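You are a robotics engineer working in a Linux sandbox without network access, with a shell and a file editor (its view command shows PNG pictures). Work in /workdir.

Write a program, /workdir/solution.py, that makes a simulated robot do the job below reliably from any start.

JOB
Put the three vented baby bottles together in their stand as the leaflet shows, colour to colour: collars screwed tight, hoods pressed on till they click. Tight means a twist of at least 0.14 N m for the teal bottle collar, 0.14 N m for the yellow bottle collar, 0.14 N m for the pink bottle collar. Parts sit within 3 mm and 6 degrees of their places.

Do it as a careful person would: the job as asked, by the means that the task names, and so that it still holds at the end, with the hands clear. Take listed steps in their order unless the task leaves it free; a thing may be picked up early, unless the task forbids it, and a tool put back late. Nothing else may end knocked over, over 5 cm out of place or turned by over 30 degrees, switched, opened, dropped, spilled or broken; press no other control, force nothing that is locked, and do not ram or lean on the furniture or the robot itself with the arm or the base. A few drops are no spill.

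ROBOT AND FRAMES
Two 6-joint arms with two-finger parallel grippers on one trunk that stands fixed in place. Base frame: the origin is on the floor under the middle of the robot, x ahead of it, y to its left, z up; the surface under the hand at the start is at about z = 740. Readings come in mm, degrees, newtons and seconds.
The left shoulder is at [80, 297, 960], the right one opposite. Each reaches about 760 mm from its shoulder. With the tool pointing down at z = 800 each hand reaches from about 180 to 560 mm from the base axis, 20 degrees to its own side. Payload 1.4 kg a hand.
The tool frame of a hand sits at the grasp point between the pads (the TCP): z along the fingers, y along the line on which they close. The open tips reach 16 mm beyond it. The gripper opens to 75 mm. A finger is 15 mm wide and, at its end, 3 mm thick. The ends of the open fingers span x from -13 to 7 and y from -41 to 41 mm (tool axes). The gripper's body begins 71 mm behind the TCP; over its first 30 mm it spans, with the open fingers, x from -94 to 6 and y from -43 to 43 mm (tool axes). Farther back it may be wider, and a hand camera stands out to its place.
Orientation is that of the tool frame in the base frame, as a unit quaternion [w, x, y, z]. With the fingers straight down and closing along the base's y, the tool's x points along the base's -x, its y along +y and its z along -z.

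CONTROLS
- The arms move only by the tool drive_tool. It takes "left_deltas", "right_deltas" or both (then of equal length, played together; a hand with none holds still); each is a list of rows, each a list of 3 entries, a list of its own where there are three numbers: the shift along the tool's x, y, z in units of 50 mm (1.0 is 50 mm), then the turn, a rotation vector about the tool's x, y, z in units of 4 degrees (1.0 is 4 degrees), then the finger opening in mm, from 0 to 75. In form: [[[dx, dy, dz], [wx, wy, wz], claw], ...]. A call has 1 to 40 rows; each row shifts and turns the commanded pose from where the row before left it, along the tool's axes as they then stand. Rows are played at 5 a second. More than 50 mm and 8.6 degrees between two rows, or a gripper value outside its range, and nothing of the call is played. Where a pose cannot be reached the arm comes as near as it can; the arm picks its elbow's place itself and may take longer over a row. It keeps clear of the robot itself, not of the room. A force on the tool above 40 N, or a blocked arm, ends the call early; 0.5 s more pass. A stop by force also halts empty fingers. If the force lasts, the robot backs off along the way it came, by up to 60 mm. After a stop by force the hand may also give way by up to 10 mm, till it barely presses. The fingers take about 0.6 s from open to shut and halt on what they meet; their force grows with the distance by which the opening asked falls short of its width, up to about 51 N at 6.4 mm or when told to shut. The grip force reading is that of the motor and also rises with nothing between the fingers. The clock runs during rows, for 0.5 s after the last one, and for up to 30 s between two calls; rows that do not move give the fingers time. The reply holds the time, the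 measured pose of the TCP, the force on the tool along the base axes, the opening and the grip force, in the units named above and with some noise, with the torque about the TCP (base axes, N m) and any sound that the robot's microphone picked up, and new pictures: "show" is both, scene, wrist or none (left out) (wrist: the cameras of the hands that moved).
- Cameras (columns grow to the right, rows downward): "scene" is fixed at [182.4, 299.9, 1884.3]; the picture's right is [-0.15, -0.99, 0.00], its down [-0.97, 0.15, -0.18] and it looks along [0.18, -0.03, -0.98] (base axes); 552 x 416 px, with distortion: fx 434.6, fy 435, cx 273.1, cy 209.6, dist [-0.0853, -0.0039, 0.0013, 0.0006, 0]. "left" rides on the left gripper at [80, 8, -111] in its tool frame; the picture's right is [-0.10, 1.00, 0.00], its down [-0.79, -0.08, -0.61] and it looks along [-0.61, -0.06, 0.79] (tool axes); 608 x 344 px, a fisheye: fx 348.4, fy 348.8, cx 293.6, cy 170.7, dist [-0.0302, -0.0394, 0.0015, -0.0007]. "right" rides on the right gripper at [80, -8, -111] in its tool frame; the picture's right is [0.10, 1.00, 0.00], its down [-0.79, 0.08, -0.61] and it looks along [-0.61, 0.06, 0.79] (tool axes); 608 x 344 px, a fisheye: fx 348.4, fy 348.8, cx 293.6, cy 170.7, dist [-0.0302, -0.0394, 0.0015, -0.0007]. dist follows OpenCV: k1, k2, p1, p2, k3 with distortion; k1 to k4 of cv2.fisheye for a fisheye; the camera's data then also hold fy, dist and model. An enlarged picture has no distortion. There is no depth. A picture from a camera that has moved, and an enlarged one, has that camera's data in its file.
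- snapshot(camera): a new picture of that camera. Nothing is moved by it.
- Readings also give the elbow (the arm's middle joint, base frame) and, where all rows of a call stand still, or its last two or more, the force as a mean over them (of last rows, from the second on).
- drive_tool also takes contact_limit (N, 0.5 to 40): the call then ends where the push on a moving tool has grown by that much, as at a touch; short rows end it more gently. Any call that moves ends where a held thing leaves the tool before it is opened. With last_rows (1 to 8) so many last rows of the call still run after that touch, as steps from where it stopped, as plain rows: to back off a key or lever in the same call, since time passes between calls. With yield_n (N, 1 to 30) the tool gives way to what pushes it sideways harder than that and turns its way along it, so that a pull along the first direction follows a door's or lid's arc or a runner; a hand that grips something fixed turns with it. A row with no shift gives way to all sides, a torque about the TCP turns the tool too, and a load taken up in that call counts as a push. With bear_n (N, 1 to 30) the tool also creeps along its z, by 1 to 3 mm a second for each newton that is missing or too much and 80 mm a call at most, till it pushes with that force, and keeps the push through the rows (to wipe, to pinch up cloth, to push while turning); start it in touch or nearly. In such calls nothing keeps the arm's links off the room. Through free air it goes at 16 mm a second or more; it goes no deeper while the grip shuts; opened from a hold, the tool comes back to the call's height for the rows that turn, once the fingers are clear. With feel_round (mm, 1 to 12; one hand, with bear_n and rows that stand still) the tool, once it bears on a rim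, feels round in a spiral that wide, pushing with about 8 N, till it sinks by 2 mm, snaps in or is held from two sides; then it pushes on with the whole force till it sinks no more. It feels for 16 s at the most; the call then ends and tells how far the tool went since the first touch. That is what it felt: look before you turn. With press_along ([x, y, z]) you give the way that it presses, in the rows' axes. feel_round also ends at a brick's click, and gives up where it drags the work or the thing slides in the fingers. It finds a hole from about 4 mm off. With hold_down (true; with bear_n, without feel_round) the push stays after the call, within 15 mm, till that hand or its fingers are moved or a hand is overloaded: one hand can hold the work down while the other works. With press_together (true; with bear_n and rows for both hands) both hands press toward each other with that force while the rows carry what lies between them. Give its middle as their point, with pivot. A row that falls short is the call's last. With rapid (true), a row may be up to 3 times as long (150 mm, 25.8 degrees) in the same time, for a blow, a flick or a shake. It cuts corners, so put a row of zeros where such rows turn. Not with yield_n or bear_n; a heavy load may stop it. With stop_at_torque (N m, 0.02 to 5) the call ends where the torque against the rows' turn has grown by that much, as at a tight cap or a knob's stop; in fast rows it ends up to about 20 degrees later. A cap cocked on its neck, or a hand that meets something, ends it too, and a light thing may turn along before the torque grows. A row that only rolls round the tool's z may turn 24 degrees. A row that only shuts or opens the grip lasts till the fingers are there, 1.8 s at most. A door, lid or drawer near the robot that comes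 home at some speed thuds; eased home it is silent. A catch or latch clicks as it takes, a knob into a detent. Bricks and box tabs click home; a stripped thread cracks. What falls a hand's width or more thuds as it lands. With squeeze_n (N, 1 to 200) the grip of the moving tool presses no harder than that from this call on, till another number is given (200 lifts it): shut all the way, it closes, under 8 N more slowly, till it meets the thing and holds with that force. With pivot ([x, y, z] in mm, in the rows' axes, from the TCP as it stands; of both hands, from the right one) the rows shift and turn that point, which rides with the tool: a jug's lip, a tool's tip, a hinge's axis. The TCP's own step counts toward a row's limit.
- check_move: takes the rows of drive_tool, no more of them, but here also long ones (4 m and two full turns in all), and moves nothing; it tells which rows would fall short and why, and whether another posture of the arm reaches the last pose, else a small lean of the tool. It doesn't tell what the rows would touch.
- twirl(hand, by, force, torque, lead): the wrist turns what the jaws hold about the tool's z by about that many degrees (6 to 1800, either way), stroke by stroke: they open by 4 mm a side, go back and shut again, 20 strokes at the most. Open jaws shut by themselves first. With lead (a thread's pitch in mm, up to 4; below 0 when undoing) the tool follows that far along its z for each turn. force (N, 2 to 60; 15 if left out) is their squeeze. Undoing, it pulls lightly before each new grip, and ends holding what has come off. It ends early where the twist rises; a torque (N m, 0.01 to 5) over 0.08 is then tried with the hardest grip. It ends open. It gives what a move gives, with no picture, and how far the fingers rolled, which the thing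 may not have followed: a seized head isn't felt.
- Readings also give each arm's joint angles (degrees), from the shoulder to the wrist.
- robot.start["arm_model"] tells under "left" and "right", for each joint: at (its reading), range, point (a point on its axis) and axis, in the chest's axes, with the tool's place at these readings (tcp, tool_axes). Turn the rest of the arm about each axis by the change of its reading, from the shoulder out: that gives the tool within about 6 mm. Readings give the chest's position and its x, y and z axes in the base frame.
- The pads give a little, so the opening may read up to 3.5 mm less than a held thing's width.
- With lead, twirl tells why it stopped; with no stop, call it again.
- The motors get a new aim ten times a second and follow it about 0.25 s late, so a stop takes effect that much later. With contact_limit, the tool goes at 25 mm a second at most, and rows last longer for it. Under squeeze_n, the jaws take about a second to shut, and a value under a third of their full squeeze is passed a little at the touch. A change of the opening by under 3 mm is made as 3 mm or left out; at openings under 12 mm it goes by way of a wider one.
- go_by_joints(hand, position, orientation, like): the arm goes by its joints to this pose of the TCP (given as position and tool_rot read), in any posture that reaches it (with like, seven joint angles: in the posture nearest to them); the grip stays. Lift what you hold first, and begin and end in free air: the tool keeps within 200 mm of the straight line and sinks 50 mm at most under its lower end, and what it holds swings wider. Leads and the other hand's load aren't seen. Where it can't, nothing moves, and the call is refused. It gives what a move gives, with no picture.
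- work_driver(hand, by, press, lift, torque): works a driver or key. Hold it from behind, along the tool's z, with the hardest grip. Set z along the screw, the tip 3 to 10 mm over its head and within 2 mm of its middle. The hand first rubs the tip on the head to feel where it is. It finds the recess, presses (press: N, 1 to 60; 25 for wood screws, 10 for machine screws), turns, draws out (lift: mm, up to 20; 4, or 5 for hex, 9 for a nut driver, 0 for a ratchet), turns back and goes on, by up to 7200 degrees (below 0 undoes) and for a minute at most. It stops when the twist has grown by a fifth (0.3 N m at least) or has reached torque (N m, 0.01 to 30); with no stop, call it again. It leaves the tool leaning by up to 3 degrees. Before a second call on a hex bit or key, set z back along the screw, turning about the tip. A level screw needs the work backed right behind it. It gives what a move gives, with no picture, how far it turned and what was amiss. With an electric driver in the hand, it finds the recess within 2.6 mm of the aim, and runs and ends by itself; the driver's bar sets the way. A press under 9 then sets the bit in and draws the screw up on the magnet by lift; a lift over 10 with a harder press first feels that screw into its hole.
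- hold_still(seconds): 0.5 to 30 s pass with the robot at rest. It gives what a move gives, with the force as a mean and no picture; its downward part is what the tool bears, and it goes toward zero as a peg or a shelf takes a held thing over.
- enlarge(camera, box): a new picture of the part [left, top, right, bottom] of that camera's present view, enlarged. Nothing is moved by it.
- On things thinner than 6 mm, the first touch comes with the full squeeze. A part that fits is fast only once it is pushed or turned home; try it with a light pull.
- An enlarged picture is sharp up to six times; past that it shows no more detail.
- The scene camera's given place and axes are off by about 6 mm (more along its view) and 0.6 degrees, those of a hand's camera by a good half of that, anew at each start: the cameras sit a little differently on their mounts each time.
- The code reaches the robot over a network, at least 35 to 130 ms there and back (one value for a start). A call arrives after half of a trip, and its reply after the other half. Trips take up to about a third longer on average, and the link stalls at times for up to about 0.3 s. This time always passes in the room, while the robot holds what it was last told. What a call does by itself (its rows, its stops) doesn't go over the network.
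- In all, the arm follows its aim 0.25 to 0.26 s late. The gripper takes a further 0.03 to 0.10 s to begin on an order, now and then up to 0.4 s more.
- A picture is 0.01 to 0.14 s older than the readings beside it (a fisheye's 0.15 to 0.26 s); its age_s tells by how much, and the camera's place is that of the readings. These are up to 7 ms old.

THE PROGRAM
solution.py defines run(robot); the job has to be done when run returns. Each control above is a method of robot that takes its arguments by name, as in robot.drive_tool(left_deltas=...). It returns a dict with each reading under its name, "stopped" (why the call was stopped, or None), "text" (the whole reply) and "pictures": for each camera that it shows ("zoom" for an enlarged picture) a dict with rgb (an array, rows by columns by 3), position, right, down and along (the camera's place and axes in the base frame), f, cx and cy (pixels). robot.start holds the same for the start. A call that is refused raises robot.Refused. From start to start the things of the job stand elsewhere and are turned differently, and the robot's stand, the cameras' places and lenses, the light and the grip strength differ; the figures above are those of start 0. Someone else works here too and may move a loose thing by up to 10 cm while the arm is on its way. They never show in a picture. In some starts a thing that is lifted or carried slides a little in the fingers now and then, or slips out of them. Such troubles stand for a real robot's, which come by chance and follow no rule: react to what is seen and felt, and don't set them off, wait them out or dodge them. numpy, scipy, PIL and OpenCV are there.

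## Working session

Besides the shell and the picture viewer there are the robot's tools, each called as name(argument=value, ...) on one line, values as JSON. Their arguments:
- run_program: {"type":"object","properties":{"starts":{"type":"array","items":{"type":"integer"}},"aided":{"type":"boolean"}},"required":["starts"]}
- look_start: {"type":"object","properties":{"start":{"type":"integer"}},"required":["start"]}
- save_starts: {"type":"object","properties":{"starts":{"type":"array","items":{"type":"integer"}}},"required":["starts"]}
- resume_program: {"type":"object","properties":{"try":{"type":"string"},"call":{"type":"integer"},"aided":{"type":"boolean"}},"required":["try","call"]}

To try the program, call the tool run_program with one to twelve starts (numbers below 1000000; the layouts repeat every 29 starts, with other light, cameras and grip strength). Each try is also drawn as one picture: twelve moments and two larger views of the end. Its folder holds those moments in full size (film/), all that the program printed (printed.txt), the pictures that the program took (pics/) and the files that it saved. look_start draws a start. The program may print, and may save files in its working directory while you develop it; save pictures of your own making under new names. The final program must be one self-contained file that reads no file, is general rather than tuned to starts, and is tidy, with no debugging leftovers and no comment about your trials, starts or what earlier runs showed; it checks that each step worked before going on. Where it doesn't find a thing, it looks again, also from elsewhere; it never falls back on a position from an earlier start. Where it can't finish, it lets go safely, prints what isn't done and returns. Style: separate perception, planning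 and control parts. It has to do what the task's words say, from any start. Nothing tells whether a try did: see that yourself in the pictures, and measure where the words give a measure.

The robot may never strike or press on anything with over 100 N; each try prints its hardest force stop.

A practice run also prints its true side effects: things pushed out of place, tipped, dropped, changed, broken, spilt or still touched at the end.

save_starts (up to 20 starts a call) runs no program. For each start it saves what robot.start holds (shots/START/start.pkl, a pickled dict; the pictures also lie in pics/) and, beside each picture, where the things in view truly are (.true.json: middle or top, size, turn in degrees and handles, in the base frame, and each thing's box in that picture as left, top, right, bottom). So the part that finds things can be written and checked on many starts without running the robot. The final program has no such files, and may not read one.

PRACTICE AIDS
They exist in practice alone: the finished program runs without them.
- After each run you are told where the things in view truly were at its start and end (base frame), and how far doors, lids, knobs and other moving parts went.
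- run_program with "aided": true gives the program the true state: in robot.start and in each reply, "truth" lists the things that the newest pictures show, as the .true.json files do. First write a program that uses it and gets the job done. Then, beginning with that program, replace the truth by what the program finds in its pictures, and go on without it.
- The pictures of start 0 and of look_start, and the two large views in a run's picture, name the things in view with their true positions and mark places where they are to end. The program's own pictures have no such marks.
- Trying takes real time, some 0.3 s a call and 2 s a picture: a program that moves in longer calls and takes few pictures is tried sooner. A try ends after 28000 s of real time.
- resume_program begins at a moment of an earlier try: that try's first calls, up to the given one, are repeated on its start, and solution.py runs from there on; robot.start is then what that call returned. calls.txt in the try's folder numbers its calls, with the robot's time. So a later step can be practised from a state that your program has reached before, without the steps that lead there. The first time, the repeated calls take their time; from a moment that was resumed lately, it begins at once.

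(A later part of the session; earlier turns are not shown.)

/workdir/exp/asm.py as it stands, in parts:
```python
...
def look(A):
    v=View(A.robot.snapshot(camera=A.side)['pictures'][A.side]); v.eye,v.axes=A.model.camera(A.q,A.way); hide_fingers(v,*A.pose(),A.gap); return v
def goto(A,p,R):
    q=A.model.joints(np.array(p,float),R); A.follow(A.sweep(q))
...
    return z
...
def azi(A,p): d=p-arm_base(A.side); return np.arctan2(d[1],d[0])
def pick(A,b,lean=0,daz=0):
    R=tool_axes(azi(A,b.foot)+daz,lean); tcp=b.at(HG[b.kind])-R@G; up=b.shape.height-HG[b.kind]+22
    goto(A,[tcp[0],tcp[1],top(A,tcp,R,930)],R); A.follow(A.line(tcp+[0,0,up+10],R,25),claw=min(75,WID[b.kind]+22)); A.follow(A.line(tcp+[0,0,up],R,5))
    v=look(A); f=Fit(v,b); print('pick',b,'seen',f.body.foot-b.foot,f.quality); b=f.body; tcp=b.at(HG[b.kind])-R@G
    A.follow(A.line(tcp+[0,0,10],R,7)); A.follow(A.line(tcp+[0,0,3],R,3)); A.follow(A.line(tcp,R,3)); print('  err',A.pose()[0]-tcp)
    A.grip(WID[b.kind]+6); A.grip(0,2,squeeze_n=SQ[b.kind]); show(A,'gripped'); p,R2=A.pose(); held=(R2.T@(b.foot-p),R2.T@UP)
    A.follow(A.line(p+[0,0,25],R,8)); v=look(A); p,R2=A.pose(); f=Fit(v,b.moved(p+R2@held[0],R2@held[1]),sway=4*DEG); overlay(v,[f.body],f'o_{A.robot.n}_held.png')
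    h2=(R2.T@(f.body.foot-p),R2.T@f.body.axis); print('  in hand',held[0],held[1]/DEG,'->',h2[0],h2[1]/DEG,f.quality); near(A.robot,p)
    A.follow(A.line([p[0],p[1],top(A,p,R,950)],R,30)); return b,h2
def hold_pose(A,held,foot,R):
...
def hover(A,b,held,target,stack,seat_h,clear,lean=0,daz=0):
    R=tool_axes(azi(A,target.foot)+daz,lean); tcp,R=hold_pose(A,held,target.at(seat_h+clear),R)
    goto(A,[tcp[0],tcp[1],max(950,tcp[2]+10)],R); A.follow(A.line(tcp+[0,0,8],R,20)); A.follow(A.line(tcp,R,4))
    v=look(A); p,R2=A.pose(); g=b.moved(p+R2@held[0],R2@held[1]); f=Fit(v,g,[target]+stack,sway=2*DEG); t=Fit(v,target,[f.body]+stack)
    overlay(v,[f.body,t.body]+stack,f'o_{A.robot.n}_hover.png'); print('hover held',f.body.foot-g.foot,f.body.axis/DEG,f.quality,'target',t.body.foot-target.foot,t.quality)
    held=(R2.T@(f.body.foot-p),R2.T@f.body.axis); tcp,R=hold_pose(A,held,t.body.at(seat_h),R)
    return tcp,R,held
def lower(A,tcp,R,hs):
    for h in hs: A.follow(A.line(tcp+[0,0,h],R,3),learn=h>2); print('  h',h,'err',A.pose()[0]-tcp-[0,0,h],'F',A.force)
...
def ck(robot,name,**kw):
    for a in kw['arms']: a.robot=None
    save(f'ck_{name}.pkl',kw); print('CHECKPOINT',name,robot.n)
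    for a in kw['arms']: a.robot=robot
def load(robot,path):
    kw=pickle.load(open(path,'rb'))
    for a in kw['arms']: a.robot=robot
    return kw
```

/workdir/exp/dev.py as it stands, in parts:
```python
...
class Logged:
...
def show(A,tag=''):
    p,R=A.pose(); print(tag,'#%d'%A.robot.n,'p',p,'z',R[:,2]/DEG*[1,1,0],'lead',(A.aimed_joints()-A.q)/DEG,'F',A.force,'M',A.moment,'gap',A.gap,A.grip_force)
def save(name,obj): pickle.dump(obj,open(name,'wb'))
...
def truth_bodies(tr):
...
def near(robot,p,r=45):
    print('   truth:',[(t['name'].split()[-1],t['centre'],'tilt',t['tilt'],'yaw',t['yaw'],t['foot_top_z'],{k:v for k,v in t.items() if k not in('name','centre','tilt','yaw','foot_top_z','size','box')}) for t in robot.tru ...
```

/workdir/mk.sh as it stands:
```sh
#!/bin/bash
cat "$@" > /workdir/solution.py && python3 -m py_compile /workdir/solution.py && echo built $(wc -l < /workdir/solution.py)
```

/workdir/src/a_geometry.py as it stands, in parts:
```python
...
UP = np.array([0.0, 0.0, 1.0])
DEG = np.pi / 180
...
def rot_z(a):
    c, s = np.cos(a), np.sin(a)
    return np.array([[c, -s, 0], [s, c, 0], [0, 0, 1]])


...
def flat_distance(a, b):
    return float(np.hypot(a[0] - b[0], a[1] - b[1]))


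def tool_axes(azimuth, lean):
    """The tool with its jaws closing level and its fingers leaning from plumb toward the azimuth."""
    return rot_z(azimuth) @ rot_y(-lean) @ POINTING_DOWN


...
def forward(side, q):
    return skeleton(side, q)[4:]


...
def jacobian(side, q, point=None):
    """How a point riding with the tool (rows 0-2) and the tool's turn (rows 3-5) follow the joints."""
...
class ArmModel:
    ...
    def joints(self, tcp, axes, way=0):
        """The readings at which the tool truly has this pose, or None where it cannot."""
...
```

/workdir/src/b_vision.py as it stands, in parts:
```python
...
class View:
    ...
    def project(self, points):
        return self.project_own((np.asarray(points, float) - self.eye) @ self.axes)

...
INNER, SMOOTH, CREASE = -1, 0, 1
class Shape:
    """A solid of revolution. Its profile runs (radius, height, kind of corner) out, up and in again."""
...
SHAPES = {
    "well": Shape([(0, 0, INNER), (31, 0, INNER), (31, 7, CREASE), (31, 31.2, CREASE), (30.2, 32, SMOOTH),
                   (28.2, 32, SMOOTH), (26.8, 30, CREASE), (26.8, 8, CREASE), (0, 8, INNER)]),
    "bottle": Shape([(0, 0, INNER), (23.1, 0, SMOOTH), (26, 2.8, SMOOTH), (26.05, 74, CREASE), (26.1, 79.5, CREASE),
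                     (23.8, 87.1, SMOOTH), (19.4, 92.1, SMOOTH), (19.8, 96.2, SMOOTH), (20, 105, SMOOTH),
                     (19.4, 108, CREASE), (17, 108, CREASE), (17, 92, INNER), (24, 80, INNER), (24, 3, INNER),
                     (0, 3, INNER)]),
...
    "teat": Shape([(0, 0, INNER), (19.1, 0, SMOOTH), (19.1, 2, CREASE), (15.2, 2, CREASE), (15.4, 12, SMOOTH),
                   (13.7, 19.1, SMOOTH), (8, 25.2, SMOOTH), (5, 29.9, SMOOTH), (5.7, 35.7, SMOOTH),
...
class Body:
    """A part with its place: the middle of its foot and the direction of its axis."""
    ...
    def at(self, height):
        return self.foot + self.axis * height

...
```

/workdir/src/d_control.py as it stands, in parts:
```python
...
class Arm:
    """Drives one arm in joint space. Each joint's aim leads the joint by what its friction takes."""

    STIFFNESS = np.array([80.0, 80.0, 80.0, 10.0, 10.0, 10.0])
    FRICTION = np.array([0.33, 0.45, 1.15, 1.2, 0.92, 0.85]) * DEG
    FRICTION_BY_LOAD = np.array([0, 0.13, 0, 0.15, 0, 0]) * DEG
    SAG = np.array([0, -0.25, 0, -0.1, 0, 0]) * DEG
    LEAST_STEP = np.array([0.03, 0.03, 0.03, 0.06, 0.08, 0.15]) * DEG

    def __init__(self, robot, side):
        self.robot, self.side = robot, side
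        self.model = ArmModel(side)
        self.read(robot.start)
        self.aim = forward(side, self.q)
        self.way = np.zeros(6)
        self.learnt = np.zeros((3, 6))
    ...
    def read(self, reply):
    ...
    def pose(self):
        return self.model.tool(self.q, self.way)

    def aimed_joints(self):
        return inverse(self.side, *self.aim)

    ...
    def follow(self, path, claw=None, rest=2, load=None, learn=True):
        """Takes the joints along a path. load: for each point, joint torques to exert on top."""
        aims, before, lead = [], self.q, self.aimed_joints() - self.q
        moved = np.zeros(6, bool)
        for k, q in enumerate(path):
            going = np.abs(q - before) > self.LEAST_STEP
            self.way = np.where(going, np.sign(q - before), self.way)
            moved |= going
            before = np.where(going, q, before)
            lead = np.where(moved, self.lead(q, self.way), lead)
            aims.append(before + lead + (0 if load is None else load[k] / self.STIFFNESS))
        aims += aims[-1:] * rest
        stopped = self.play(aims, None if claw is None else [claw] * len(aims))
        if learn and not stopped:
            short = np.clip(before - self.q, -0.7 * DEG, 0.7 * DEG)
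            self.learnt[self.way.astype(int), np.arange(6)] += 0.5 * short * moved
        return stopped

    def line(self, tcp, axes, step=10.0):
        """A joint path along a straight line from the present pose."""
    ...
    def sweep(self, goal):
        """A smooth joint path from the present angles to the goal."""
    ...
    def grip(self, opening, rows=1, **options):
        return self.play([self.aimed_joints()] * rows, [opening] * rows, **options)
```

```bash
cd /workdir && tail -5 runs/009_start0/calls.txt | cut -c1-200; python3 - <<'E'
s=open('src/b_vision.py').read()
old=s[s.index('    "vent": Shape('):s.index('    "teat": Shape(')]
new='''    "vent": Shape([(0, 0, INNER), (3.9, 0, SMOOTH), (4, 67, CREASE), (14.6, 67, SMOOTH), (16.4, 69, SMOOTH),
                   (16.4, 72, CREASE), (19, 72, SMOOTH), (19, 74, CREASE), (13, 74, SMOOTH), (13, 76.5, CREASE),
                   (12, 77.5, SMOOTH), (7, 77.5, SMOOTH), (7, 85.9, CREASE), (6, 87, SMOOTH), (0, 87, INNER)]),
'''
open('src/b_vision.py','w').write(s.replace(old,new))
s=open('exp/asm.py').read()
s=s.replace("goto(A,[tcp[0],tcp[1],930],R);","goto(A,[tcp[0],tcp[1],top(A,tcp,R,930)],R);").replace("A.follow(A.line([p[0],p[1],950],R,30)); return","A.follow(A.line([p[0],p[1],top(A,p,R,950)],R,30)); return")
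s=s.replace("def azi(","def top(A,p,R,z):\n    while A.model.joints(np.array([p[0],p[1],z+8]),R) is None and z>760: z-=5\n    return z\ndef resync(A,q):\n    p,R=forward(A.side,q); r=A.robot.go_by_joints(hand=A.side,position=p.tolist(),orientation=Rotation.from_matrix(R).as_quat()[[3,0,1,2]].tolist()); A.aim=(p,R); A.read(r)\ndef azi(")
open('exp/asm.py','w').write(s)
E
cat > exp/e6.py <<'E'
def run(robot):
    robot=Logged(robot); E=pickle.load(open('/workdir/tmp/err0.pkl','rb'))
    A=Arm(robot,'left'); B=Arm(robot,'right'); A.model.errors=E['left']; B.model.errors=E['right']
    resync(A,A.q+np.array([0,-5,0,0,0,0])*DEG); show(A,'resync'); resync(B,np.array([2,-20,125,60,0,0])*DEG); show(B,'resyncB')
    robot.snapshot(camera='scene')
    T=truth_bodies(robot.truth); get=lambda k,p: min((b for b in T if b.kind==k),key=lambda b:flat_distance(b.foot,p))
    well=get('well',(444,245)); bottle=Body('bottle','yellow',well.at(8)); vent=Body('vent',None,bottle.at(36)); teat=Body('teat',None,bottle.at(110))
    def exhibit(name):
        goto(A,[400,150,940],tool_axes(-25*DEG,0)); goto(B,[340,-60,870],tool_axes(65*DEG,58*DEG))
        c=look(B).project(A.pose()[0]-[0,0,20]); robot.enlarge(camera='right',box=[int(c[0]-55),max(0,int(c[1]-55)),int(c[0]+55),int(c[1]+55)]); print('exhibit',name,robot.n)
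        B.follow(B.sweep(np.array([0,-20,125,60,0,0])*DEG))
    goto(A,[340,100,930],tool_axes(-35*DEG,0))
    b,held=pick(A,get('collar',(385,6)));  goto(A,[340,100,930],tool_axes(-35*DEG,0)); exhibit('collar')
    tcp,R,held=hover(A,b,held,teat,[vent,bottle,well],0,45); lower(A,tcp,R,(25,8,2))
    ck(robot,'collar',arms=[A,B],b=b,held=held,teat=teat,vent=vent,bottle=bottle,well=well,T=T,tcp=tcp,R=R)
    lower(A,tcp,R,(-2,-6,-9,-12,-15)); 
    ck(robot,'collar2',arms=[A,B],b=b,held=held,teat=teat,vent=vent,bottle=bottle,well=well,T=T,tcp=tcp,R=R)
    look(A); near(robot,tcp)
E
./mk.sh src/a_geometry.py src/b_vision.py src/d_control.py exp/dev.py exp/asm.py exp/e6.py
```

```text
77 133.1 s drive_tool
78 134.3 s drive_tool
79 136.5 s drive_tool
80 138.2 s drive_tool
81 138.3 s snapshot
built 667
```

resume_program(try="009_start0", call=81, aided=true)

```text
start 0: the program crashed; ended at 187 s after 29 calls; force stops 0; side effects: fb collar2 is still touched; picture: runs/010_start0/film.png
truly, at the start (base frame, mm): bottle stand middle [444.0, 245.0, 756.0], turned 85.0 degrees; teal vented bottle middle [423.0, 639.0, 794.0], turned 60.0 degrees; vent tube middle [626.0, 656.0, 783.0], turned 173.0 degrees; latex teat middle [300.0, 27.0, 760.0], turned 37.0 degrees; yellow vented bottle middle [299.0, 465.0, 794.0], turned 74.0 degrees; vent tube middle [582.0, 455.0, 783.0], turned 102.0 degrees; latex teat middle [329.0, 170.0, 760.0], turned -167.0 degrees; pink vented bottle middle [424.0, 497.0, 794.0], turned -78.0 degrees; vent tube middle [335.0, 330.0, 783.0], turned -121.0 degrees; latex teat middle [255.0, 128.0, 760.0], turned 61.0 degrees; teal bottle collar middle [252.0, -136.0, 750.0], turned -161.0 degrees; teal teat hood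 middle [594.0, 290.0, 762.0], turned -146.0 degrees; yellow bottle collar middle [385.0, 6.0, 750.0], turned -10.0 degrees; yellow teat hood middle [650.0, 23.0, 762.0], turned 76.0 degrees; pink bottle collar middle [436.0, -94.0, 750.0], turned -128.0 degrees; pink teat hood middle [570.0, 56.0, 762.0], turned -10.0 degrees
truly, at the end (base frame, mm): bottle stand middle [444.0, 245.0, 756.0], turned 85.0 degrees; teal vented bottle middle [423.0, 639.0, 794.0], turned 60.0 degrees; vent tube middle [626.0, 656.0, 783.0], turned 173.0 degrees; latex teat middle [300.0, 27.0, 760.0], turned 37.0 degrees; yellow vented bottle middle [444.0, 245.0, 802.0], turned 32.0 degrees; vent tube middle [582.0, 455.0, 783.0], turned 102.0 degrees; latex teat middle [445.0, 245.0, 878.0], turned -150.0 degrees; pink vented bottle middle [424.0, 497.0, 794.0], turned -78.0 degrees; vent tube middle [445.0, 245.0, 827.0], turned -134.0 degrees; latex teat middle [255.0, 128.0, 760.0], turned 61.0 degrees; teal bottle collar middle [252.0, -136.0, 750.0], turned -161.0 degrees; teal teat hood middle [594.0, 290.0, 762.0], turned -146.0 degrees; yellow bottle collar middle [444.0, 243.0, 870.0], turned 24.0 degrees; yellow teat hood middle [650.0, 23.0, 762.0], turned 76.0 degrees; pink bottle collar middle [436.0, -94.0, 750.0], turned -128.0 degrees; pink teat hood middle [570.0, 56.0, 762.0], turned -10.0 degrees
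resync #1 p [444.84 244.3  973.45] z [ 4.8  -2.63 -0.  ] lead [ 0.18 -1.4  -0.17  0.23 -0.09 -0.  ] F [ 2.1 -0.4  0.9] M [-0.06 -0.08  0.02] gap 45.5 0.0
resyncB #2 p [ 260.92 -296.5   957.47] z [11.72 -1.59 -0.  ] lead [ 0.61  0.4   0.28 -0.32  0.09 -0.2 ] F [-0.2 -1.2  0.5] M [-0.01 -0.01 -0.02] gap 75.0 0.0
pick yellow collar seen [-0.26 -1.03  0.11] 0.8911564350128174
  err [ 2.71 -2.18  0.8 ]
gripped #13 p [388.22   1.97 759.85] z [ 0.32 -0.2  -0.  ] lead [-0.31  1.27 -0.31 -1.17 -0.77  0.83] F [-4.4  2.8  1.4] M [-0.03  0.1   0.01] gap 48.2 23.8
  in hand [ 4.72 -0.14 19.76] [ -0.37   0.07 -57.29] -> [ 5.22  0.16 20.04] [ -1.02   0.33 -57.29] 0.875
   truth: [('collar', [385.0, 5.0, 775.0], 'tilt', 0, 'yaw', -10.0, [765.0, 785.0], {})]
exhibit collar 21
hover held [-0.01  0.17  0.04] [-0.34 -0.36 57.29] 0.8691588640213013 target [ 0.95 -0.79 -0.46] 0.7090908885002136
  h 25 err [-0.21 -0.82  3.14] F [0.6 0.7 2.5]
  h 8 err [ 0.51 -0.45  0.38] F [-0.2  0.1  1.6]
  h 2 err [-0.65 -0.38 -0.01] F [-0.2 -0.7  1.2]
Traceback (most recent call last):
  File "solution.py", line 664, in run
    ck(robot,'collar',arms=[A,B],b=b,held=held,teat=teat,vent=vent,bottle=bottle,well=well,T=T,tcp=tcp,R=R)
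    ~~^^^^^^^^^^^^^^^^^^^^^^^^^^^^^^^^^^^^^^^^^^^^^^^^^^^^^^^^^^^^^^^^^^^^^^^^^^^^^^^^^^^^^^^^^^^^^^^^^^^^^
  File "solution.py", line 644, in ck
    save(f'ck_{name}.pkl',kw); print('CHECKPOINT',name,robot.n)
    ~~~~^^^^^^^^^^^^^^^^^^^^^
  File "solution.py", line 591, in save
    def save(name,obj): pickle.dump(obj,open(name,'wb'))
                        ~~~~~~~~~~~^^^^^^^^^^^^^^^^^^^^^
_pickle.PicklingError: Can't pickle <class '<run_path>.Arm'>: import of module '<run_path>' failed
```

```bash
cd /workdir && python3 - <<'E'
s=open('exp/asm.py').read()
i=s.index('def ck(')
s=s[:i]+'''class P(pickle.Pickler):
    def reducer_override(s,o):
        if type(o).__name__=='Shape' : return (str,('SHAPE',))
        if type(o).__module__=='<run_path>' and not isinstance(o,type):
            return (dict,([('__cls',type(o).__name__),('__vars',{k:v for k,v in vars(o).items() if k!='robot'})],))
        return NotImplemented
def revive(o,robot,memo):
    if isinstance(o,dict) and '__cls' in o:
        if id(o) in memo: return memo[id(o)]
        c=globals()[o['__cls']]; x=c.__new__(c); memo[id(o)]=x; vars(x).update({k:revive(v,robot,memo) for k,v in o['__vars'].items()})
        if o['__cls']=='Body': x.shape=SHAPES[x.kind]
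        else: x.robot=robot
        return x
    if isinstance(o,dict): return {k:revive(v,robot,memo) for k,v in o.items()}
    if isinstance(o,(list,tuple)): return type(o)(revive(v,robot,memo) for v in o)
    return o
def ck(robot,name,**kw):
    P(open(f'ck_{name}.pkl','wb')).dump(kw); print('CHECKPOINT',name,robot.n)
def load(robot,path): return revive(pickle.load(open(path,'rb')),robot,{})
'''
open('exp/asm.py','w').write(s)
E
./mk.sh src/a_geometry.py src/b_vision.py src/d_control.py exp/dev.py exp/asm.py exp/e6.py
```

```text
built 678
```

resume_program(try="009_start0", call=81, aided=true)

```text
start 0: the program ran to its end; ended at 196 s after 35 calls; force stops 0; side effects: fb collar2 is still touched; picture: runs/011_start0/film.png
truly, at the start (base frame, mm): bottle stand middle [444.0, 245.0, 756.0], turned 85.0 degrees; teal vented bottle middle [423.0, 639.0, 794.0], turned 60.0 degrees; vent tube middle [626.0, 656.0, 783.0], turned 173.0 degrees; latex teat middle [300.0, 27.0, 760.0], turned 37.0 degrees; yellow vented bottle middle [299.0, 465.0, 794.0], turned 74.0 degrees; vent tube middle [582.0, 455.0, 783.0], turned 102.0 degrees; latex teat middle [329.0, 170.0, 760.0], turned -167.0 degrees; pink vented bottle middle [424.0, 497.0, 794.0], turned -78.0 degrees; vent tube middle [335.0, 330.0, 783.0], turned -121.0 degrees; latex teat middle [255.0, 128.0, 760.0], turned 61.0 degrees; teal bottle collar middle [252.0, -136.0, 750.0], turned -161.0 degrees; teal teat hood middle [594.0, 290.0, 762.0], turned -146.0 degrees; yellow bottle collar middle [385.0, 6.0, 750.0], turned -10.0 degrees; yellow teat hood middle [650.0, 23.0, 762.0], turned 76.0 degrees; pink bottle collar middle [436.0, -94.0, 750.0], turned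 -128.0 degrees; pink teat hood middle [570.0, 56.0, 762.0], turned -10.0 degrees
truly, at the end (base frame, mm): bottle stand middle [445.0, 245.0, 756.0], turned 85.0 degrees; teal vented bottle middle [423.0, 639.0, 794.0], turned 60.0 degrees; vent tube middle [626.0, 656.0, 783.0], turned 173.0 degrees; latex teat middle [300.0, 27.0, 760.0], turned 37.0 degrees; yellow vented bottle middle [445.0, 245.0, 802.0], turned 32.0 degrees; vent tube middle [582.0, 455.0, 783.0], turned 102.0 degrees; latex teat middle [445.0, 245.0, 878.0], turned -151.0 degrees; pink vented bottle middle [424.0, 497.0, 794.0], turned -78.0 degrees; vent tube middle [445.0, 245.0, 828.0], turned -134.0 degrees; latex teat middle [255.0, 128.0, 760.0], turned 61.0 degrees; teal bottle collar middle [252.0, -136.0, 750.0], turned -161.0 degrees; teal teat hood middle [594.0, 290.0, 762.0], turned -146.0 degrees; yellow bottle collar middle [445.0, 245.0, 859.0], turned 24.0 degrees; yellow teat hood middle [650.0, 23.0, 762.0], turned 76.0 degrees; pink bottle collar middle [436.0, -94.0, 750.0], turned -128.0 degrees; pink teat hood middle [570.0, 56.0, 762.0], turned -10.0 degrees
resync #1 p [444.84 244.3  973.45] z [ 4.8  -2.63 -0.  ] lead [ 0.18 -1.4  -0.17  0.23 -0.09 -0.  ] F [ 2.1 -0.4  0.9] M [-0.06 -0.08  0.02] gap 45.5 0.0
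resyncB #2 p [ 260.92 -296.5   957.47] z [11.72 -1.59 -0.  ] lead [ 0.61  0.4   0.28 -0.32  0.09 -0.2 ] F [-0.2 -1.2  0.5] M [-0.01 -0.01 -0.02] gap 75.0 0.0
pick yellow collar seen [-0.41 -0.98 -0.22] 0.9172413945198059
  err [ 1.3  -0.81  0.58]
gripped #13 p [386.36   3.68 759.02] z [ 0.14 -0.04 -0.  ] lead [-0.24  1.41  1.06 -0.95 -0.77 -0.76] F [-0.5 -0.1  3.9] M [-0.12  0.11 -0.05] gap 48.2 24.1
  in hand [ 2.26 -0.23 19.28] [ -0.13   0.07 -57.3 ] -> [ 2.47  0.12 19.06] [ -0.78   0.27 -57.29] 0.9591836929321289
   truth: [('collar', [386.0, 3.0, 779.0], 'tilt', 0, 'yaw', -10.0, [768.0, 789.0], {})]
exhibit collar 21
hover held [0.01 0.16 0.04] [-0.01 -0.59 57.29] 0.9387755393981934 target [0.94 0.16 0.3 ] 0.699999988079071
  h 25 err [-0.86 -0.68 -1.5 ] F [ 1.1 -0.4  1.7]
  h 8 err [ 0.8  -1.19  3.01] F [-0.1 -0.2  1.7]
  h 2 err [ 0.15 -0.93  0.93] F [ 0.1 -0.8  0.9]
CHECKPOINT collar 29
  h -2 err [ 0.89 -1.1   2.77] F [ 0.9 -0.5  0.7]
  h -6 err [-0.32 -0.72 -0.08] F [ 0.5 -0.2  2.1]
  h -9 err [-0.17 -0.67  1.75] F [0.  0.5 1.7]
  h -12 err [-0.2  -0.08  2.48] F [ 0.3 -0.3  4.8]
  h -15 err [-0.23 -0.16  5.37] F [ 1.9 -0.5  6.2]
CHECKPOINT collar2 34
   truth: [('stand', [445.0, 245.0, 756.0], 'tilt', 0, 'yaw', 85.0, [740.0, 772.0], {}), ('bottle', [445.0, 245.0, 802.0], 'tilt', 0, 'yaw', 32.0, [748.0, 856.0], {}), ('teat', [445.0, 245.0, 878.0], 'tilt', 0, 'yaw', -151.0, [858.0, 898.0], {}), ('tube', [445.0, 245.0, 828.0], 'tilt', 0, 'yaw', -134.0, [784.0, 871.0], {}), ('collar', [445.0, 245.0, 859.0], 'tilt', 0, 'yaw', 24.0, [849.0, 870.0], {})]
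```

```bash
cd /workdir && cat > exp/e7.py <<'E'
def run(robot):
    robot=Logged(robot); K=load(robot,'/workdir/runs/011_start0/ck_collar2.pkl'); A,B=K['arms']; tcp=K['tcp']
    show(A,'start'); print(A.q/DEG)
    def st():
        robot.snapshot(camera='left'); print('    ',[(t['name'].split()[-1],t['foot_top_z'][0],t['tilt'],t['yaw'],t['centre'][:2]) for t in robot.truth if flat_distance(t['centre'],tcp)<30])
    for k in range(6):
        r=robot.twirl(hand='left',by=180,force=20,torque=0.2,lead=3); A.read(r); show(A,'tw'); print('   t',robot.clock,A.q/DEG); st()
    print(r['text'])
E
./mk.sh src/a_geometry.py src/b_vision.py src/d_control.py exp/dev.py exp/asm.py exp/e7.py
```

```text
built 668
```

resume_program(try="011_start0", call=115, aided=true)

```text
start 0: the program ran to its end; ended at 510 s after 12 calls; force stops 1, the hardest at 69 N; side effects: fb bottle2 is still touched; fb collar2 is still touched; picture: runs/012_start0/film.png
truly, at the start (base frame, mm): bottle stand middle [444.0, 245.0, 756.0], turned 85.0 degrees; teal vented bottle middle [423.0, 639.0, 794.0], turned 60.0 degrees; vent tube middle [626.0, 656.0, 783.0], turned 173.0 degrees; latex teat middle [300.0, 27.0, 760.0], turned 37.0 degrees; yellow vented bottle middle [299.0, 465.0, 794.0], turned 74.0 degrees; vent tube middle [582.0, 455.0, 783.0], turned 102.0 degrees; latex teat middle [329.0, 170.0, 760.0], turned -167.0 degrees; pink vented bottle middle [424.0, 497.0, 794.0], turned -78.0 degrees; vent tube middle [335.0, 330.0, 783.0], turned -121.0 degrees; latex teat middle [255.0, 128.0, 760.0], turned 61.0 degrees; teal bottle collar middle [252.0, -136.0, 750.0], turned -161.0 degrees; teal teat hood middle [594.0, 290.0, 762.0], turned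 -146.0 degrees; yellow bottle collar middle [385.0, 6.0, 750.0], turned -10.0 degrees; yellow teat hood middle [650.0, 23.0, 762.0], turned 76.0 degrees; pink bottle collar middle [436.0, -94.0, 750.0], turned -128.0 degrees; pink teat hood middle [570.0, 56.0, 762.0], turned -10.0 degrees
truly, at the end (base frame, mm): bottle stand middle [460.0, 235.0, 756.0], turned 88.0 degrees; teal vented bottle middle [423.0, 639.0, 794.0], turned 60.0 degrees; vent tube middle [626.0, 656.0, 783.0], turned 173.0 degrees; latex teat middle [300.0, 27.0, 760.0], turned 37.0 degrees; yellow vented bottle middle [460.0, 235.0, 802.0], turned 0.0 degrees; vent tube middle [582.0, 455.0, 783.0], turned 102.0 degrees; latex teat middle [459.0, 236.0, 878.0], turned 177.0 degrees; pink vented bottle middle [424.0, 497.0, 794.0], turned -78.0 degrees; vent tube middle [459.0, 236.0, 828.0], turned -172.0 degrees; latex teat middle [255.0, 128.0, 760.0], turned 61.0 degrees; teal bottle collar middle [252.0, -136.0, 750.0], turned -161.0 degrees; teal teat hood middle [594.0, 290.0, 762.0], turned -146.0 degrees; yellow bottle collar middle [460.0, 235.0, 858.0], turned -94.0 degrees; yellow teat hood middle [650.0, 23.0, 762.0], turned 76.0 degrees; pink bottle collar middle [436.0, -94.0, 750.0], turned -128.0 degrees; pink teat hood middle [570.0, 56.0, 762.0], turned -10.0 degrees
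   26.37 101.97  48.89   1.3  117.1 ]
     [('stand', 740.0, 0, 86.0, [453.0, 241.0]), ('bottle', 748.0, 0, -4.0, [454.0, 241.0]), ('teat', 858.0, 0, 156.0, [454.0, 241.0]), ('tube', 784.0, 0, 169.0, [454.0, 241.0]), ('collar', 848.0, 0, -113.0, [454.0, 241.0])]
   [9 twirl] the force on the tool passed its limit at 69 N (the readings are from after the stop); the commanded pose is now the measured one ['stops so far: 1, the hardest at 69 N', 'stopped: the force on the tool passed its limit at 69 N (the readings are from after the stop); the commanded pose is now the measured one', 'fingers rolled: 2.0', 'strokes: 2']
tw #9 p [467.58 250.58 836.04] z [ 4.59  3.73 -0.  ] lead [   6.3    11.13  -23.41   16.07    4.27 -118.59] F [ 0.4 -0.2  1.5] M [ 0.06 -0.01  0.02] gap 54.5 0.0
   t 480.8 [-12.97  30.21 101.7   45.29  -2.81 117.  ]
     [('stand', 740.0, 0, 88.0, [460.0, 236.0]), ('bottle', 747.0, 8, 0.0, [460.0, 241.0]), ('teat', 855.0, 12, 178.0, [459.0, 254.0]), ('tube', 783.0, 8, -171.0, [461.0, 245.0]), ('collar', 847.0, 8, -92.0, [460.0, 249.0])]
   [11 twirl] the arm has no room for the strokes ['stops so far: 1, the hardest at 69 N', 'fingers rolled: 3.0', 'strokes: 3', 'stopped: the arm has no room for the strokes']
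tw #11 p [473.42 252.64 838.49] z [ 3.16  4.78 -0.  ] lead [   6.32    8.46  -18.38   12.08    4.96 -113.79] F [ 4.2 -1.6  0.7] M [0.01 0.1  0.06] gap 46.8 18.9
   t 509.8 [-13.    32.88  96.67  49.29  -3.5  112.2 ]
     [('stand', 740.0, 0, 88.0, [460.0, 235.0]), ('bottle', 748.0, 0, 0.0, [460.0, 235.0]), ('teat', 858.0, 0, 177.0, [459.0, 236.0]), ('tube', 784.0, 0, -171.0, [459.0, 236.0]), ('collar', 848.0, 0, -94.0, [460.0, 235.0])]
clock: 509.8
left_position: [472.9, 256.9, 834.9]
left_tool_rot: [-0.017, 0.887, 0.46, 0.028]
left_wrist_force: [4.2, -1.6, 0.7]
left_moment: [0.01, 0.1, 0.06]
left_finger_gap: 46.8
left_finger_force: 18.9
left_joint angles: [13.0, 32.9, 0.0, 96.7, 49.3, 93.5, -112.2]
left_elbow: [219.0, 262.9, 1182.1]
right_position: [263.1, -301.3, 967.8]
right_tool_rot: [0.142, 0.007, 0.99, -0.004]
right_wrist_force: [0.9, 0.3, 0.6]
right_moment: [0.01, -0.04, 0.01]
right_finger_gap: 75.0
right_finger_force: 0.1
right_joint angles: [-0.2, -20.9, 0.0, 123.7, 60.9, 90.4, 0.6]
right_elbow: [-14.2, -299.9, 1207.0]
chest position: [0.0, -0.0, 960.0]
chest axes: [[1.0, 0.0, 0.0], [0.0, 1.0, 0.0], [0.0, 0.0, 1.0]]
stops so far: 1, the hardest at 69 N
fingers rolled: 3.0
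strokes: 3
stopped: the arm has no room for the strokes
```

```bash
cd /workdir && cat runs/012_start0/printed.txt | cut -c1-420
```

```text
start #0 p [446.87 244.46 867.73] z [ 0.86 -0.35 -0.  ] lead [ 0.25  1.67  1.4  -1.94 -0.65 -0.78] F [ 1.9 -0.5  6.2] M [ 0.06  0.11 -0.04] gap 48.2 24.6
[-6.93 39.68 76.89 63.31  2.11 -0.8 ]
   [1 twirl] None ['fingers rolled: 124.0', 'strokes: 5']
tw #1 p [451.04 243.94 832.57] z [ 1.07 -0.19 -0.  ] lead [   6.43   10.24  -21.53   12.55   -0.45 -104.68] F [1.2 0.1 2.7] M [0.07 0.02 0.07] gap 75.0 0.1
   t 258.8 [-13.11  31.1   99.82  48.81   1.9  103.1 ]
     [('stand', 740.0, 0, 85.0, [445.0, 245.0]), ('bottle', 747.0, 4, 11.0, [448.0, 243.0]), ('teat', 856.0, 5, -173.0, [454.0, 240.0]), ('tube', 783.0, 4, -156.0, [450.0, 242.0]), ('collar', 847.0, 4, -93.0, [452.0, 241.0])]
   [3 twirl] None ['fingers rolled: 3.0', 'strokes: 3']
tw #3 p [451.05 244.07 841.55] z [ 1.15 -0.5  -0.  ] lead [   5.72   13.05  -23.71   12.06   -0.74 -118.58] F [-0.1  0.3  0.8] M [0.   0.05 0.04] gap 74.5 0.0
   t 329.6 [-12.4   28.29 102.    49.31   2.2  117.  ]
     [('stand', 740.0, 0, 85.0, [447.0, 242.0]), ('bottle', 748.0, 0, 11.0, [448.0, 242.0]), ('teat', 858.0, 0, 173.0, [448.0, 242.0]), ('tube', 784.0, 0, -178.0, [448.0, 241.0]), ('collar', 848.0, 0, -97.0, [448.0, 242.0])]
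   [5 twirl] the arm has no room for the strokes ['fingers rolled: 3.0', 'strokes: 3', 'stopped: the arm has no room for the strokes']
tw #5 p [452.31 243.43 834.63] z [ 0.46  0.27 -0.  ] lead [   6.02   11.46  -22.98   12.08   -0.14 -118.59] F [ 3.5 -1.8  0.7] M [-0.04  0.03  0.  ] gap 51.0 19.8
   t 355.5 [-12.7   29.88 101.27  49.29   1.6  117.  ]
     [('stand', 740.0, 0, 85.0, [447.0, 242.0]), ('bottle', 748.0, 1, 13.0, [448.0, 241.0]), ('teat', 857.0, 1, 170.0, [449.0, 241.0]), ('tube', 784.0, 1, -179.0, [448.0, 241.0]), ('collar', 848.0, 1, -95.0, [449.0, 241.0])]
   [7 twirl] None ['fingers rolled: 39.0', 'strokes: 4']
tw #7 p [456.78 242.45 855.22] z [ 3.63 -0.19 -0.  ] lead [   6.12   14.97  -23.68   12.48    0.16 -118.69] F [ 1.4 -0.6  1.2] M [0.06 0.06 0.05] gap 75.0 0.1
   t 425.5 [-12.8   26.37 101.97  48.89   1.3  117.1 ]
     [('stand', 740.0, 0, 86.0, [453.0, 241.0]), ('bottle', 748.0, 0, -4.0, [454.0, 241.0]), ('teat', 858.0, 0, 156.0, [454.0, 241.0]), ('tube', 784.0, 0, 169.0, [454.0, 241.0]), ('collar', 848.0, 0, -113.0, [454.0, 241.0])]
   [9 twirl] the force on the tool passed its limit at 69 N (the readings are from after the stop); the commanded pose is now the measured one ['stops so far: 1, the hardest at 69 N', 'stopped: the force on the tool passed its limit at 69 N (the readings are from after the stop); the commanded pose is now the measured one', 'fingers rolled: 2.0', 'strokes: 2']
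tw #9 p [467.58 250.58 836.04] z [ 4.59  3.73 -0.  ] lead [   6.3    11.13  -23.41   16.07    4.27 -118.59] F [ 0.4 -0.2  1.5] M [ 0.06 -0.01  0.02] gap 54.5 0.0
   t 480.8 [-12.97  30.21 101.7   45.29  -2.81 117.  ]
     [('stand', 740.0, 0, 88.0, [460.0, 236.0]), ('bottle', 747.0, 8, 0.0, [460.0, 241.0]), ('teat', 855.0, 12, 178.0, [459.0, 254.0]), ('tube', 783.0, 8, -171.0, [461.0, 245.0]), ('collar', 847.0, 8, -92.0, [460.0, 249.0])]
   [11 twirl] the arm has no room for the strokes ['stops so far: 1, the hardest at 69 N', 'fingers rolled: 3.0', 'strokes: 3', 'stopped: the arm has no room for the strokes']
tw #11 p [473.42 252.64 838.49] z [ 3.16  4.78 -0.  ] lead [   6.32    8.46  -18.38   12.08    4.96 -113.79] F [ 4.2 -1.6  0.7] M [0.01 0.1  0.06] gap 46.8 18.9
   t 509.8 [-13.    32.88  96.67  49.29  -3.5  112.2 ]
     [('stand', 740.0, 0, 88.0, [460.0, 235.0]), ('bottle', 748.0, 0, 0.0, [460.0, 235.0]), ('teat', 858.0, 0, 177.0, [459.0, 236.0]), ('tube', 784.0, 0, -171.0, [459.0, 236.0]), ('collar', 848.0, 0, -94.0, [460.0, 235.0])]
clock: 509.8
left_position: [472.9, 256.9, 834.9]
left_tool_rot: [-0.017, 0.887, 0.46, 0.028]
left_wrist_force: [4.2, -1.6, 0.7]
left_moment: [0.01, 0.1, 0.06]
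left_finger_gap: 46.8
left_finger_force: 18.9
left_joint angles: [13.0, 32.9, 0.0, 96.7, 49.3, 93.5, -112.2]
left_elbow: [219.0, 262.9, 1182.1]
right_position: [263.1, -301.3, 967.8]
right_tool_rot: [0.142, 0.007, 0.99, -0.004]
right_wrist_force: [0.9, 0.3, 0.6]
right_moment: [0.01, -0.04, 0.01]
right_finger_gap: 75.0
right_finger_force: 0.1
right_joint angles: [-0.2, -20.9, 0.0, 123.7, 60.9, 90.4, 0.6]
right_elbow: [-14.2, -299.9, 1207.0]
chest position: [0.0, -0.0, 960.0]
chest axes: [[1.0, 0.0, 0.0], [0.0, 1.0, 0.0], [0.0, 0.0, 1.0]]
stops so far: 1, the hardest at 69 N
fingers rolled: 3.0
strokes: 3
stopped: the arm has no room for the strokes
```

```bash
cd /workdir
python3 - <<'E'
s=open('src/d_control.py').read()
s=s.replace("""        aims += aims[-1:] * rest
""","""        speed = np.gradient(np.array([self.q, *path, path[-1]]), 0.2, axis=0)[1:-1]
        aims = list(aims + speed * self.LAG) + aims[-1:] * rest
""").replace("    LEAST_STEP =","    LAG = np.array([0, 0, 0, 0.09, 0.09, 0.09])\n    LEAST_STEP =")
open('src/d_control.py','w').write(s)
E
cat > exp/scr.py <<'E'
LOG=[]
def log(A,tag):
    LOG.append(dict(tag=tag,side=A.side,q=A.q.copy(),aim=A.aimed_joints(),F=A.force,M=A.moment,way=A.way.copy())); save('log.pkl',LOG)
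def orbit(A,centre,R0,pinch,a0,a1,dz0=0,dz1=0,press=0,rate=5,twist=0,rest=2):
    n=int(abs(a1-a0)/(rate*DEG))+2; sp=np.minimum(np.minimum(np.arange(n)+1,n-np.arange(n)),2); ts=np.cumsum(sp)/sp.sum()
    path=[];load=[]
    for t in ts:
        R=rot_z(-(a0+(a1-a0)*t))@R0; c=centre+UP*(dz0+(dz1-dz0)*t); q=A.model.joints(c-R@pinch,R); path.append(q)
        load.append(jacobian(A.side,q,c+forward(A.side,q)[0]-(c-R@pinch)).T@np.r_[0,0,-press*1e-3,0,0,-twist])
    return A.follow(path,load=load,learn=False,rest=rest)
def st(robot,p,cam='left'):
    robot.snapshot(camera=cam); return ' '.join('%s z%d t%d y%d (%d,%d)'%(t['name'].split()[-1][:4],t['foot_top_z'][0],t['tilt'],t['yaw'],*t['centre'][:2]) for t in robot.truth if flat_distance(t['centre'],p)<30 and t['name'].split()[-1] in('bottle','collar','stand','hood'))
E
cat > exp/e7.py <<'E'
def run(robot):
    robot=Logged(robot); K=load(robot,'/workdir/runs/011_start0/ck_collar2.pkl'); A,B=K['arms']; tcp=K['tcp']; held=K['held']
    p,R0=A.pose(); c=p+R0@held[0]+UP*9; R0=tool_axes(azi(A,c),0); print(c); c[:2]=K['tcp'][:2]+(K['R']@held[0])[:2]; print(c)
    def rep(tag,a,pinch,dz):
        p,R=A.pose(); log(A,tag); print(tag,'a%4d'%(a/DEG),'e',p+R@pinch-c-UP*dz,'lead',(A.aimed_joints()-A.q)/DEG,'F',A.force,'Mz',A.moment[2],st(robot,tcp))
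    pinch=held[0]*[1,1,0]+[0,0,10]; a=0; dz=0
    for k in range(3):
        while a<99*DEG:
            b=min(a+34*DEG,100*DEG); d=dz-(b-a)/(2*np.pi)*3; orbit(A,c,R0,pinch,a,b,dz,d,press=3); a,dz=b,d; rep('turn',a,pinch,dz)
        orbit(A,c,R0,pinch,a,a-.01,dz,dz); A.grip(62,2); pinch=G; rep('open',a,pinch,dz)
        for b in (0,-100*DEG): orbit(A,c,R0,pinch,a,b,dz,dz,rate=7); a=b; rep('back',a,pinch,dz)
        A.grip(0,2,squeeze_n=25); rep('shut',a,pinch,dz)
        ck(robot,f's{k}',arms=[A,B],c=c,R0=R0,dz=dz,tcp=tcp)
E
./mk.sh src/a_geometry.py src/b_vision.py src/d_control.py exp/dev.py exp/asm.py exp/scr.py exp/e7.py
```

```text
built 687
```

resume_program(try="011_start0", call=115, aided=true)

```text
start 0: the program ran to its end; ended at 274 s after 57 calls; force stops 0; side effects: fb collar2 is still touched; picture: runs/013_start0/film.png
truly, at the start (base frame, mm): bottle stand middle [444.0, 245.0, 756.0], turned 85.0 degrees; teal vented bottle middle [423.0, 639.0, 794.0], turned 60.0 degrees; vent tube middle [626.0, 656.0, 783.0], turned 173.0 degrees; latex teat middle [300.0, 27.0, 760.0], turned 37.0 degrees; yellow vented bottle middle [299.0, 465.0, 794.0], turned 74.0 degrees; vent tube middle [582.0, 455.0, 783.0], turned 102.0 degrees; latex teat middle [329.0, 170.0, 760.0], turned -167.0 degrees; pink vented bottle middle [424.0, 497.0, 794.0], turned -78.0 degrees; vent tube middle [335.0, 330.0, 783.0], turned -121.0 degrees; latex teat middle [255.0, 128.0, 760.0], turned 61.0 degrees; teal bottle collar middle [252.0, -136.0, 750.0], turned -161.0 degrees; teal teat hood middle [594.0, 290.0, 762.0], turned -146.0 degrees; yellow bottle collar middle [385.0, 6.0, 750.0], turned -10.0 degrees; yellow teat hood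 middle [650.0, 23.0, 762.0], turned 76.0 degrees; pink bottle collar middle [436.0, -94.0, 750.0], turned -128.0 degrees; pink teat hood middle [570.0, 56.0, 762.0], turned -10.0 degrees
truly, at the end (base frame, mm): bottle stand middle [445.0, 245.0, 756.0], turned 85.0 degrees; teal vented bottle middle [423.0, 639.0, 794.0], turned 60.0 degrees; vent tube middle [626.0, 656.0, 783.0], turned 173.0 degrees; latex teat middle [300.0, 27.0, 760.0], turned 37.0 degrees; yellow vented bottle middle [444.0, 245.0, 802.0], turned -149.0 degrees; vent tube middle [582.0, 455.0, 783.0], turned 102.0 degrees; latex teat middle [442.0, 245.0, 878.0], turned 29.0 degrees; pink vented bottle middle [424.0, 497.0, 794.0], turned -78.0 degrees; vent tube middle [443.0, 245.0, 828.0], turned 46.0 degrees; latex teat middle [255.0, 128.0, 760.0], turned 61.0 degrees; teal bottle collar middle [252.0, -136.0, 750.0], turned -161.0 degrees; teal teat hood middle [594.0, 290.0, 762.0], turned -146.0 degrees; yellow bottle collar middle [443.0, 244.0, 857.0], turned -111.0 degrees; yellow teat hood middle [650.0, 23.0, 762.0], turned 76.0 degrees; pink bottle collar middle [436.0, -94.0, 750.0], turned -128.0 degrees; pink teat hood middle [570.0, 56.0, 762.0], turned -10.0 degrees
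t0 y-17 (445,244) coll z847 t0 y86 (445,244)
back a   0 e [-2.23 -4.97  1.04] lead [ 0.69  1.53 -1.21  0.86 -0.78 -0.33] F [-5.1  0.  -0.1] Mz -0.05 stan z740 t0 y85 (445,245) bott z748 t0 y-17 (445,244) coll z847 t0 y86 (445,244)
back a-100 e [-1.6  -4.93 -0.05] lead [ 0.71 -1.72  0.82 -1.25 -0.77 -0.51] F [ 4.5 -0.2 -0.3] Mz -0.07 stan z740 t0 y85 (445,245) bott z748 t0 y-17 (444,244) coll z847 t0 y86 (444,244)
shut a-100 e [-1.64 -4.35 -0.51] lead [ 0.62 -1.61  0.54 -0.95 -0.77 -0.51] F [ 4.8 -0.2 -0.4] Mz -0.06 stan z740 t0 y85 (445,245) bott z748 t1 y-17 (444,244) coll z847 t1 y86 (444,244)
CHECKPOINT s1 36
turn a -65 e [-4.78 -2.37 -0.79] lead [ 0.24  2.39 -1.44  0.54 -1.37  1.36] F [-4.8 -0.8  1.7] Mz 0.1 stan z740 t0 y85 (445,245) bott z748 t0 y-50 (443,245) coll z847 t0 y53 (443,246)
turn a -31 e [-4.73 -0.44 -0.59] lead [ 0.06  2.05 -0.83 -0.42  0.12  1.32] F [-5.  -0.2  2.4] Mz 0.08 stan z740 t0 y85 (445,245) bott z748 t0 y-53 (444,246) coll z846 t0 y19 (444,246)
turn a   2 e [-4.47  0.71 -0.38] lead [ 0.05  1.98 -0.68 -0.64 -0.21  1.34] F [-5.1  1.2  2.3] Mz 0.07 stan z740 t0 y85 (445,245) bott z748 t0 y-70 (444,246) coll z846 t0 y-15 (445,246)
turn a  36 e [-3.23  1.9  -0.14] lead [-0.14 -0.88  0.83 -2.02  1.07  1.23] F [4.7 0.2 3.8] Mz 0.07 stan z740 t0 y85 (445,245) bott z748 t0 y-99 (444,245) coll z846 t1 y-48 (445,245)
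turn a  70 e [-1.18  2.16  0.11] lead [-0.24 -0.89  1.13 -1.52  1.31  1.26] F [ 4.2 -0.2  3. ] Mz 0.08 stan z740 t0 y85 (445,245) bott z748 t0 y-133 (444,245) coll z846 t0 y-82 (445,245)
turn a 100 e [0.77 1.26 0.11] lead [-0.15 -0.97  1.45 -0.89  1.97  1.63] F [3.8 0.  2.6] Mz 0.08 stan z740 t0 y85 (445,245) bott z748 t0 y-150 (445,244) coll z846 t0 y-112 (445,244)
open a 100 e [-1.94 -3.53 -0.02] lead [ 0.14  1.12 -0.87  0.65  0.88 -0.52] F [-2.7  1.1 -0.2] Mz -0.08 stan z740 t0 y85 (445,245) bott z748 t0 y-150 (445,244) coll z846 t0 y-112 (445,244)
back a   0 e [-2.57 -5.85  1.44] lead [ 0.85  1.83 -1.57  1.14 -0.76 -0.44] F [-5.6  0.3 -0.7] Mz -0.06 stan z740 t0 y85 (445,245) bott z748 t0 y-150 (445,244) coll z846 t0 y-112 (445,244)
back a-100 e [-2.28 -5.59  0.68] lead [ 0.81 -1.5   0.65 -1.27 -0.77 -0.41] F [ 4.4 -0.4  0.1] Mz -0.08 stan z740 t0 y85 (445,245) bott z748 t0 y-150 (445,244) coll z846 t0 y-112 (445,244)
shut a-100 e [-2.27 -5.3   0.37] lead [ 0.77 -1.3   0.27 -0.85 -0.75 -0.41] F [ 3.   0.  -0.3] Mz -0.04 stan z740 t0 y85 (445,245) bott z748 t1 y-149 (444,245) coll z846 t1 y-111 (443,244)
CHECKPOINT s2 57
```

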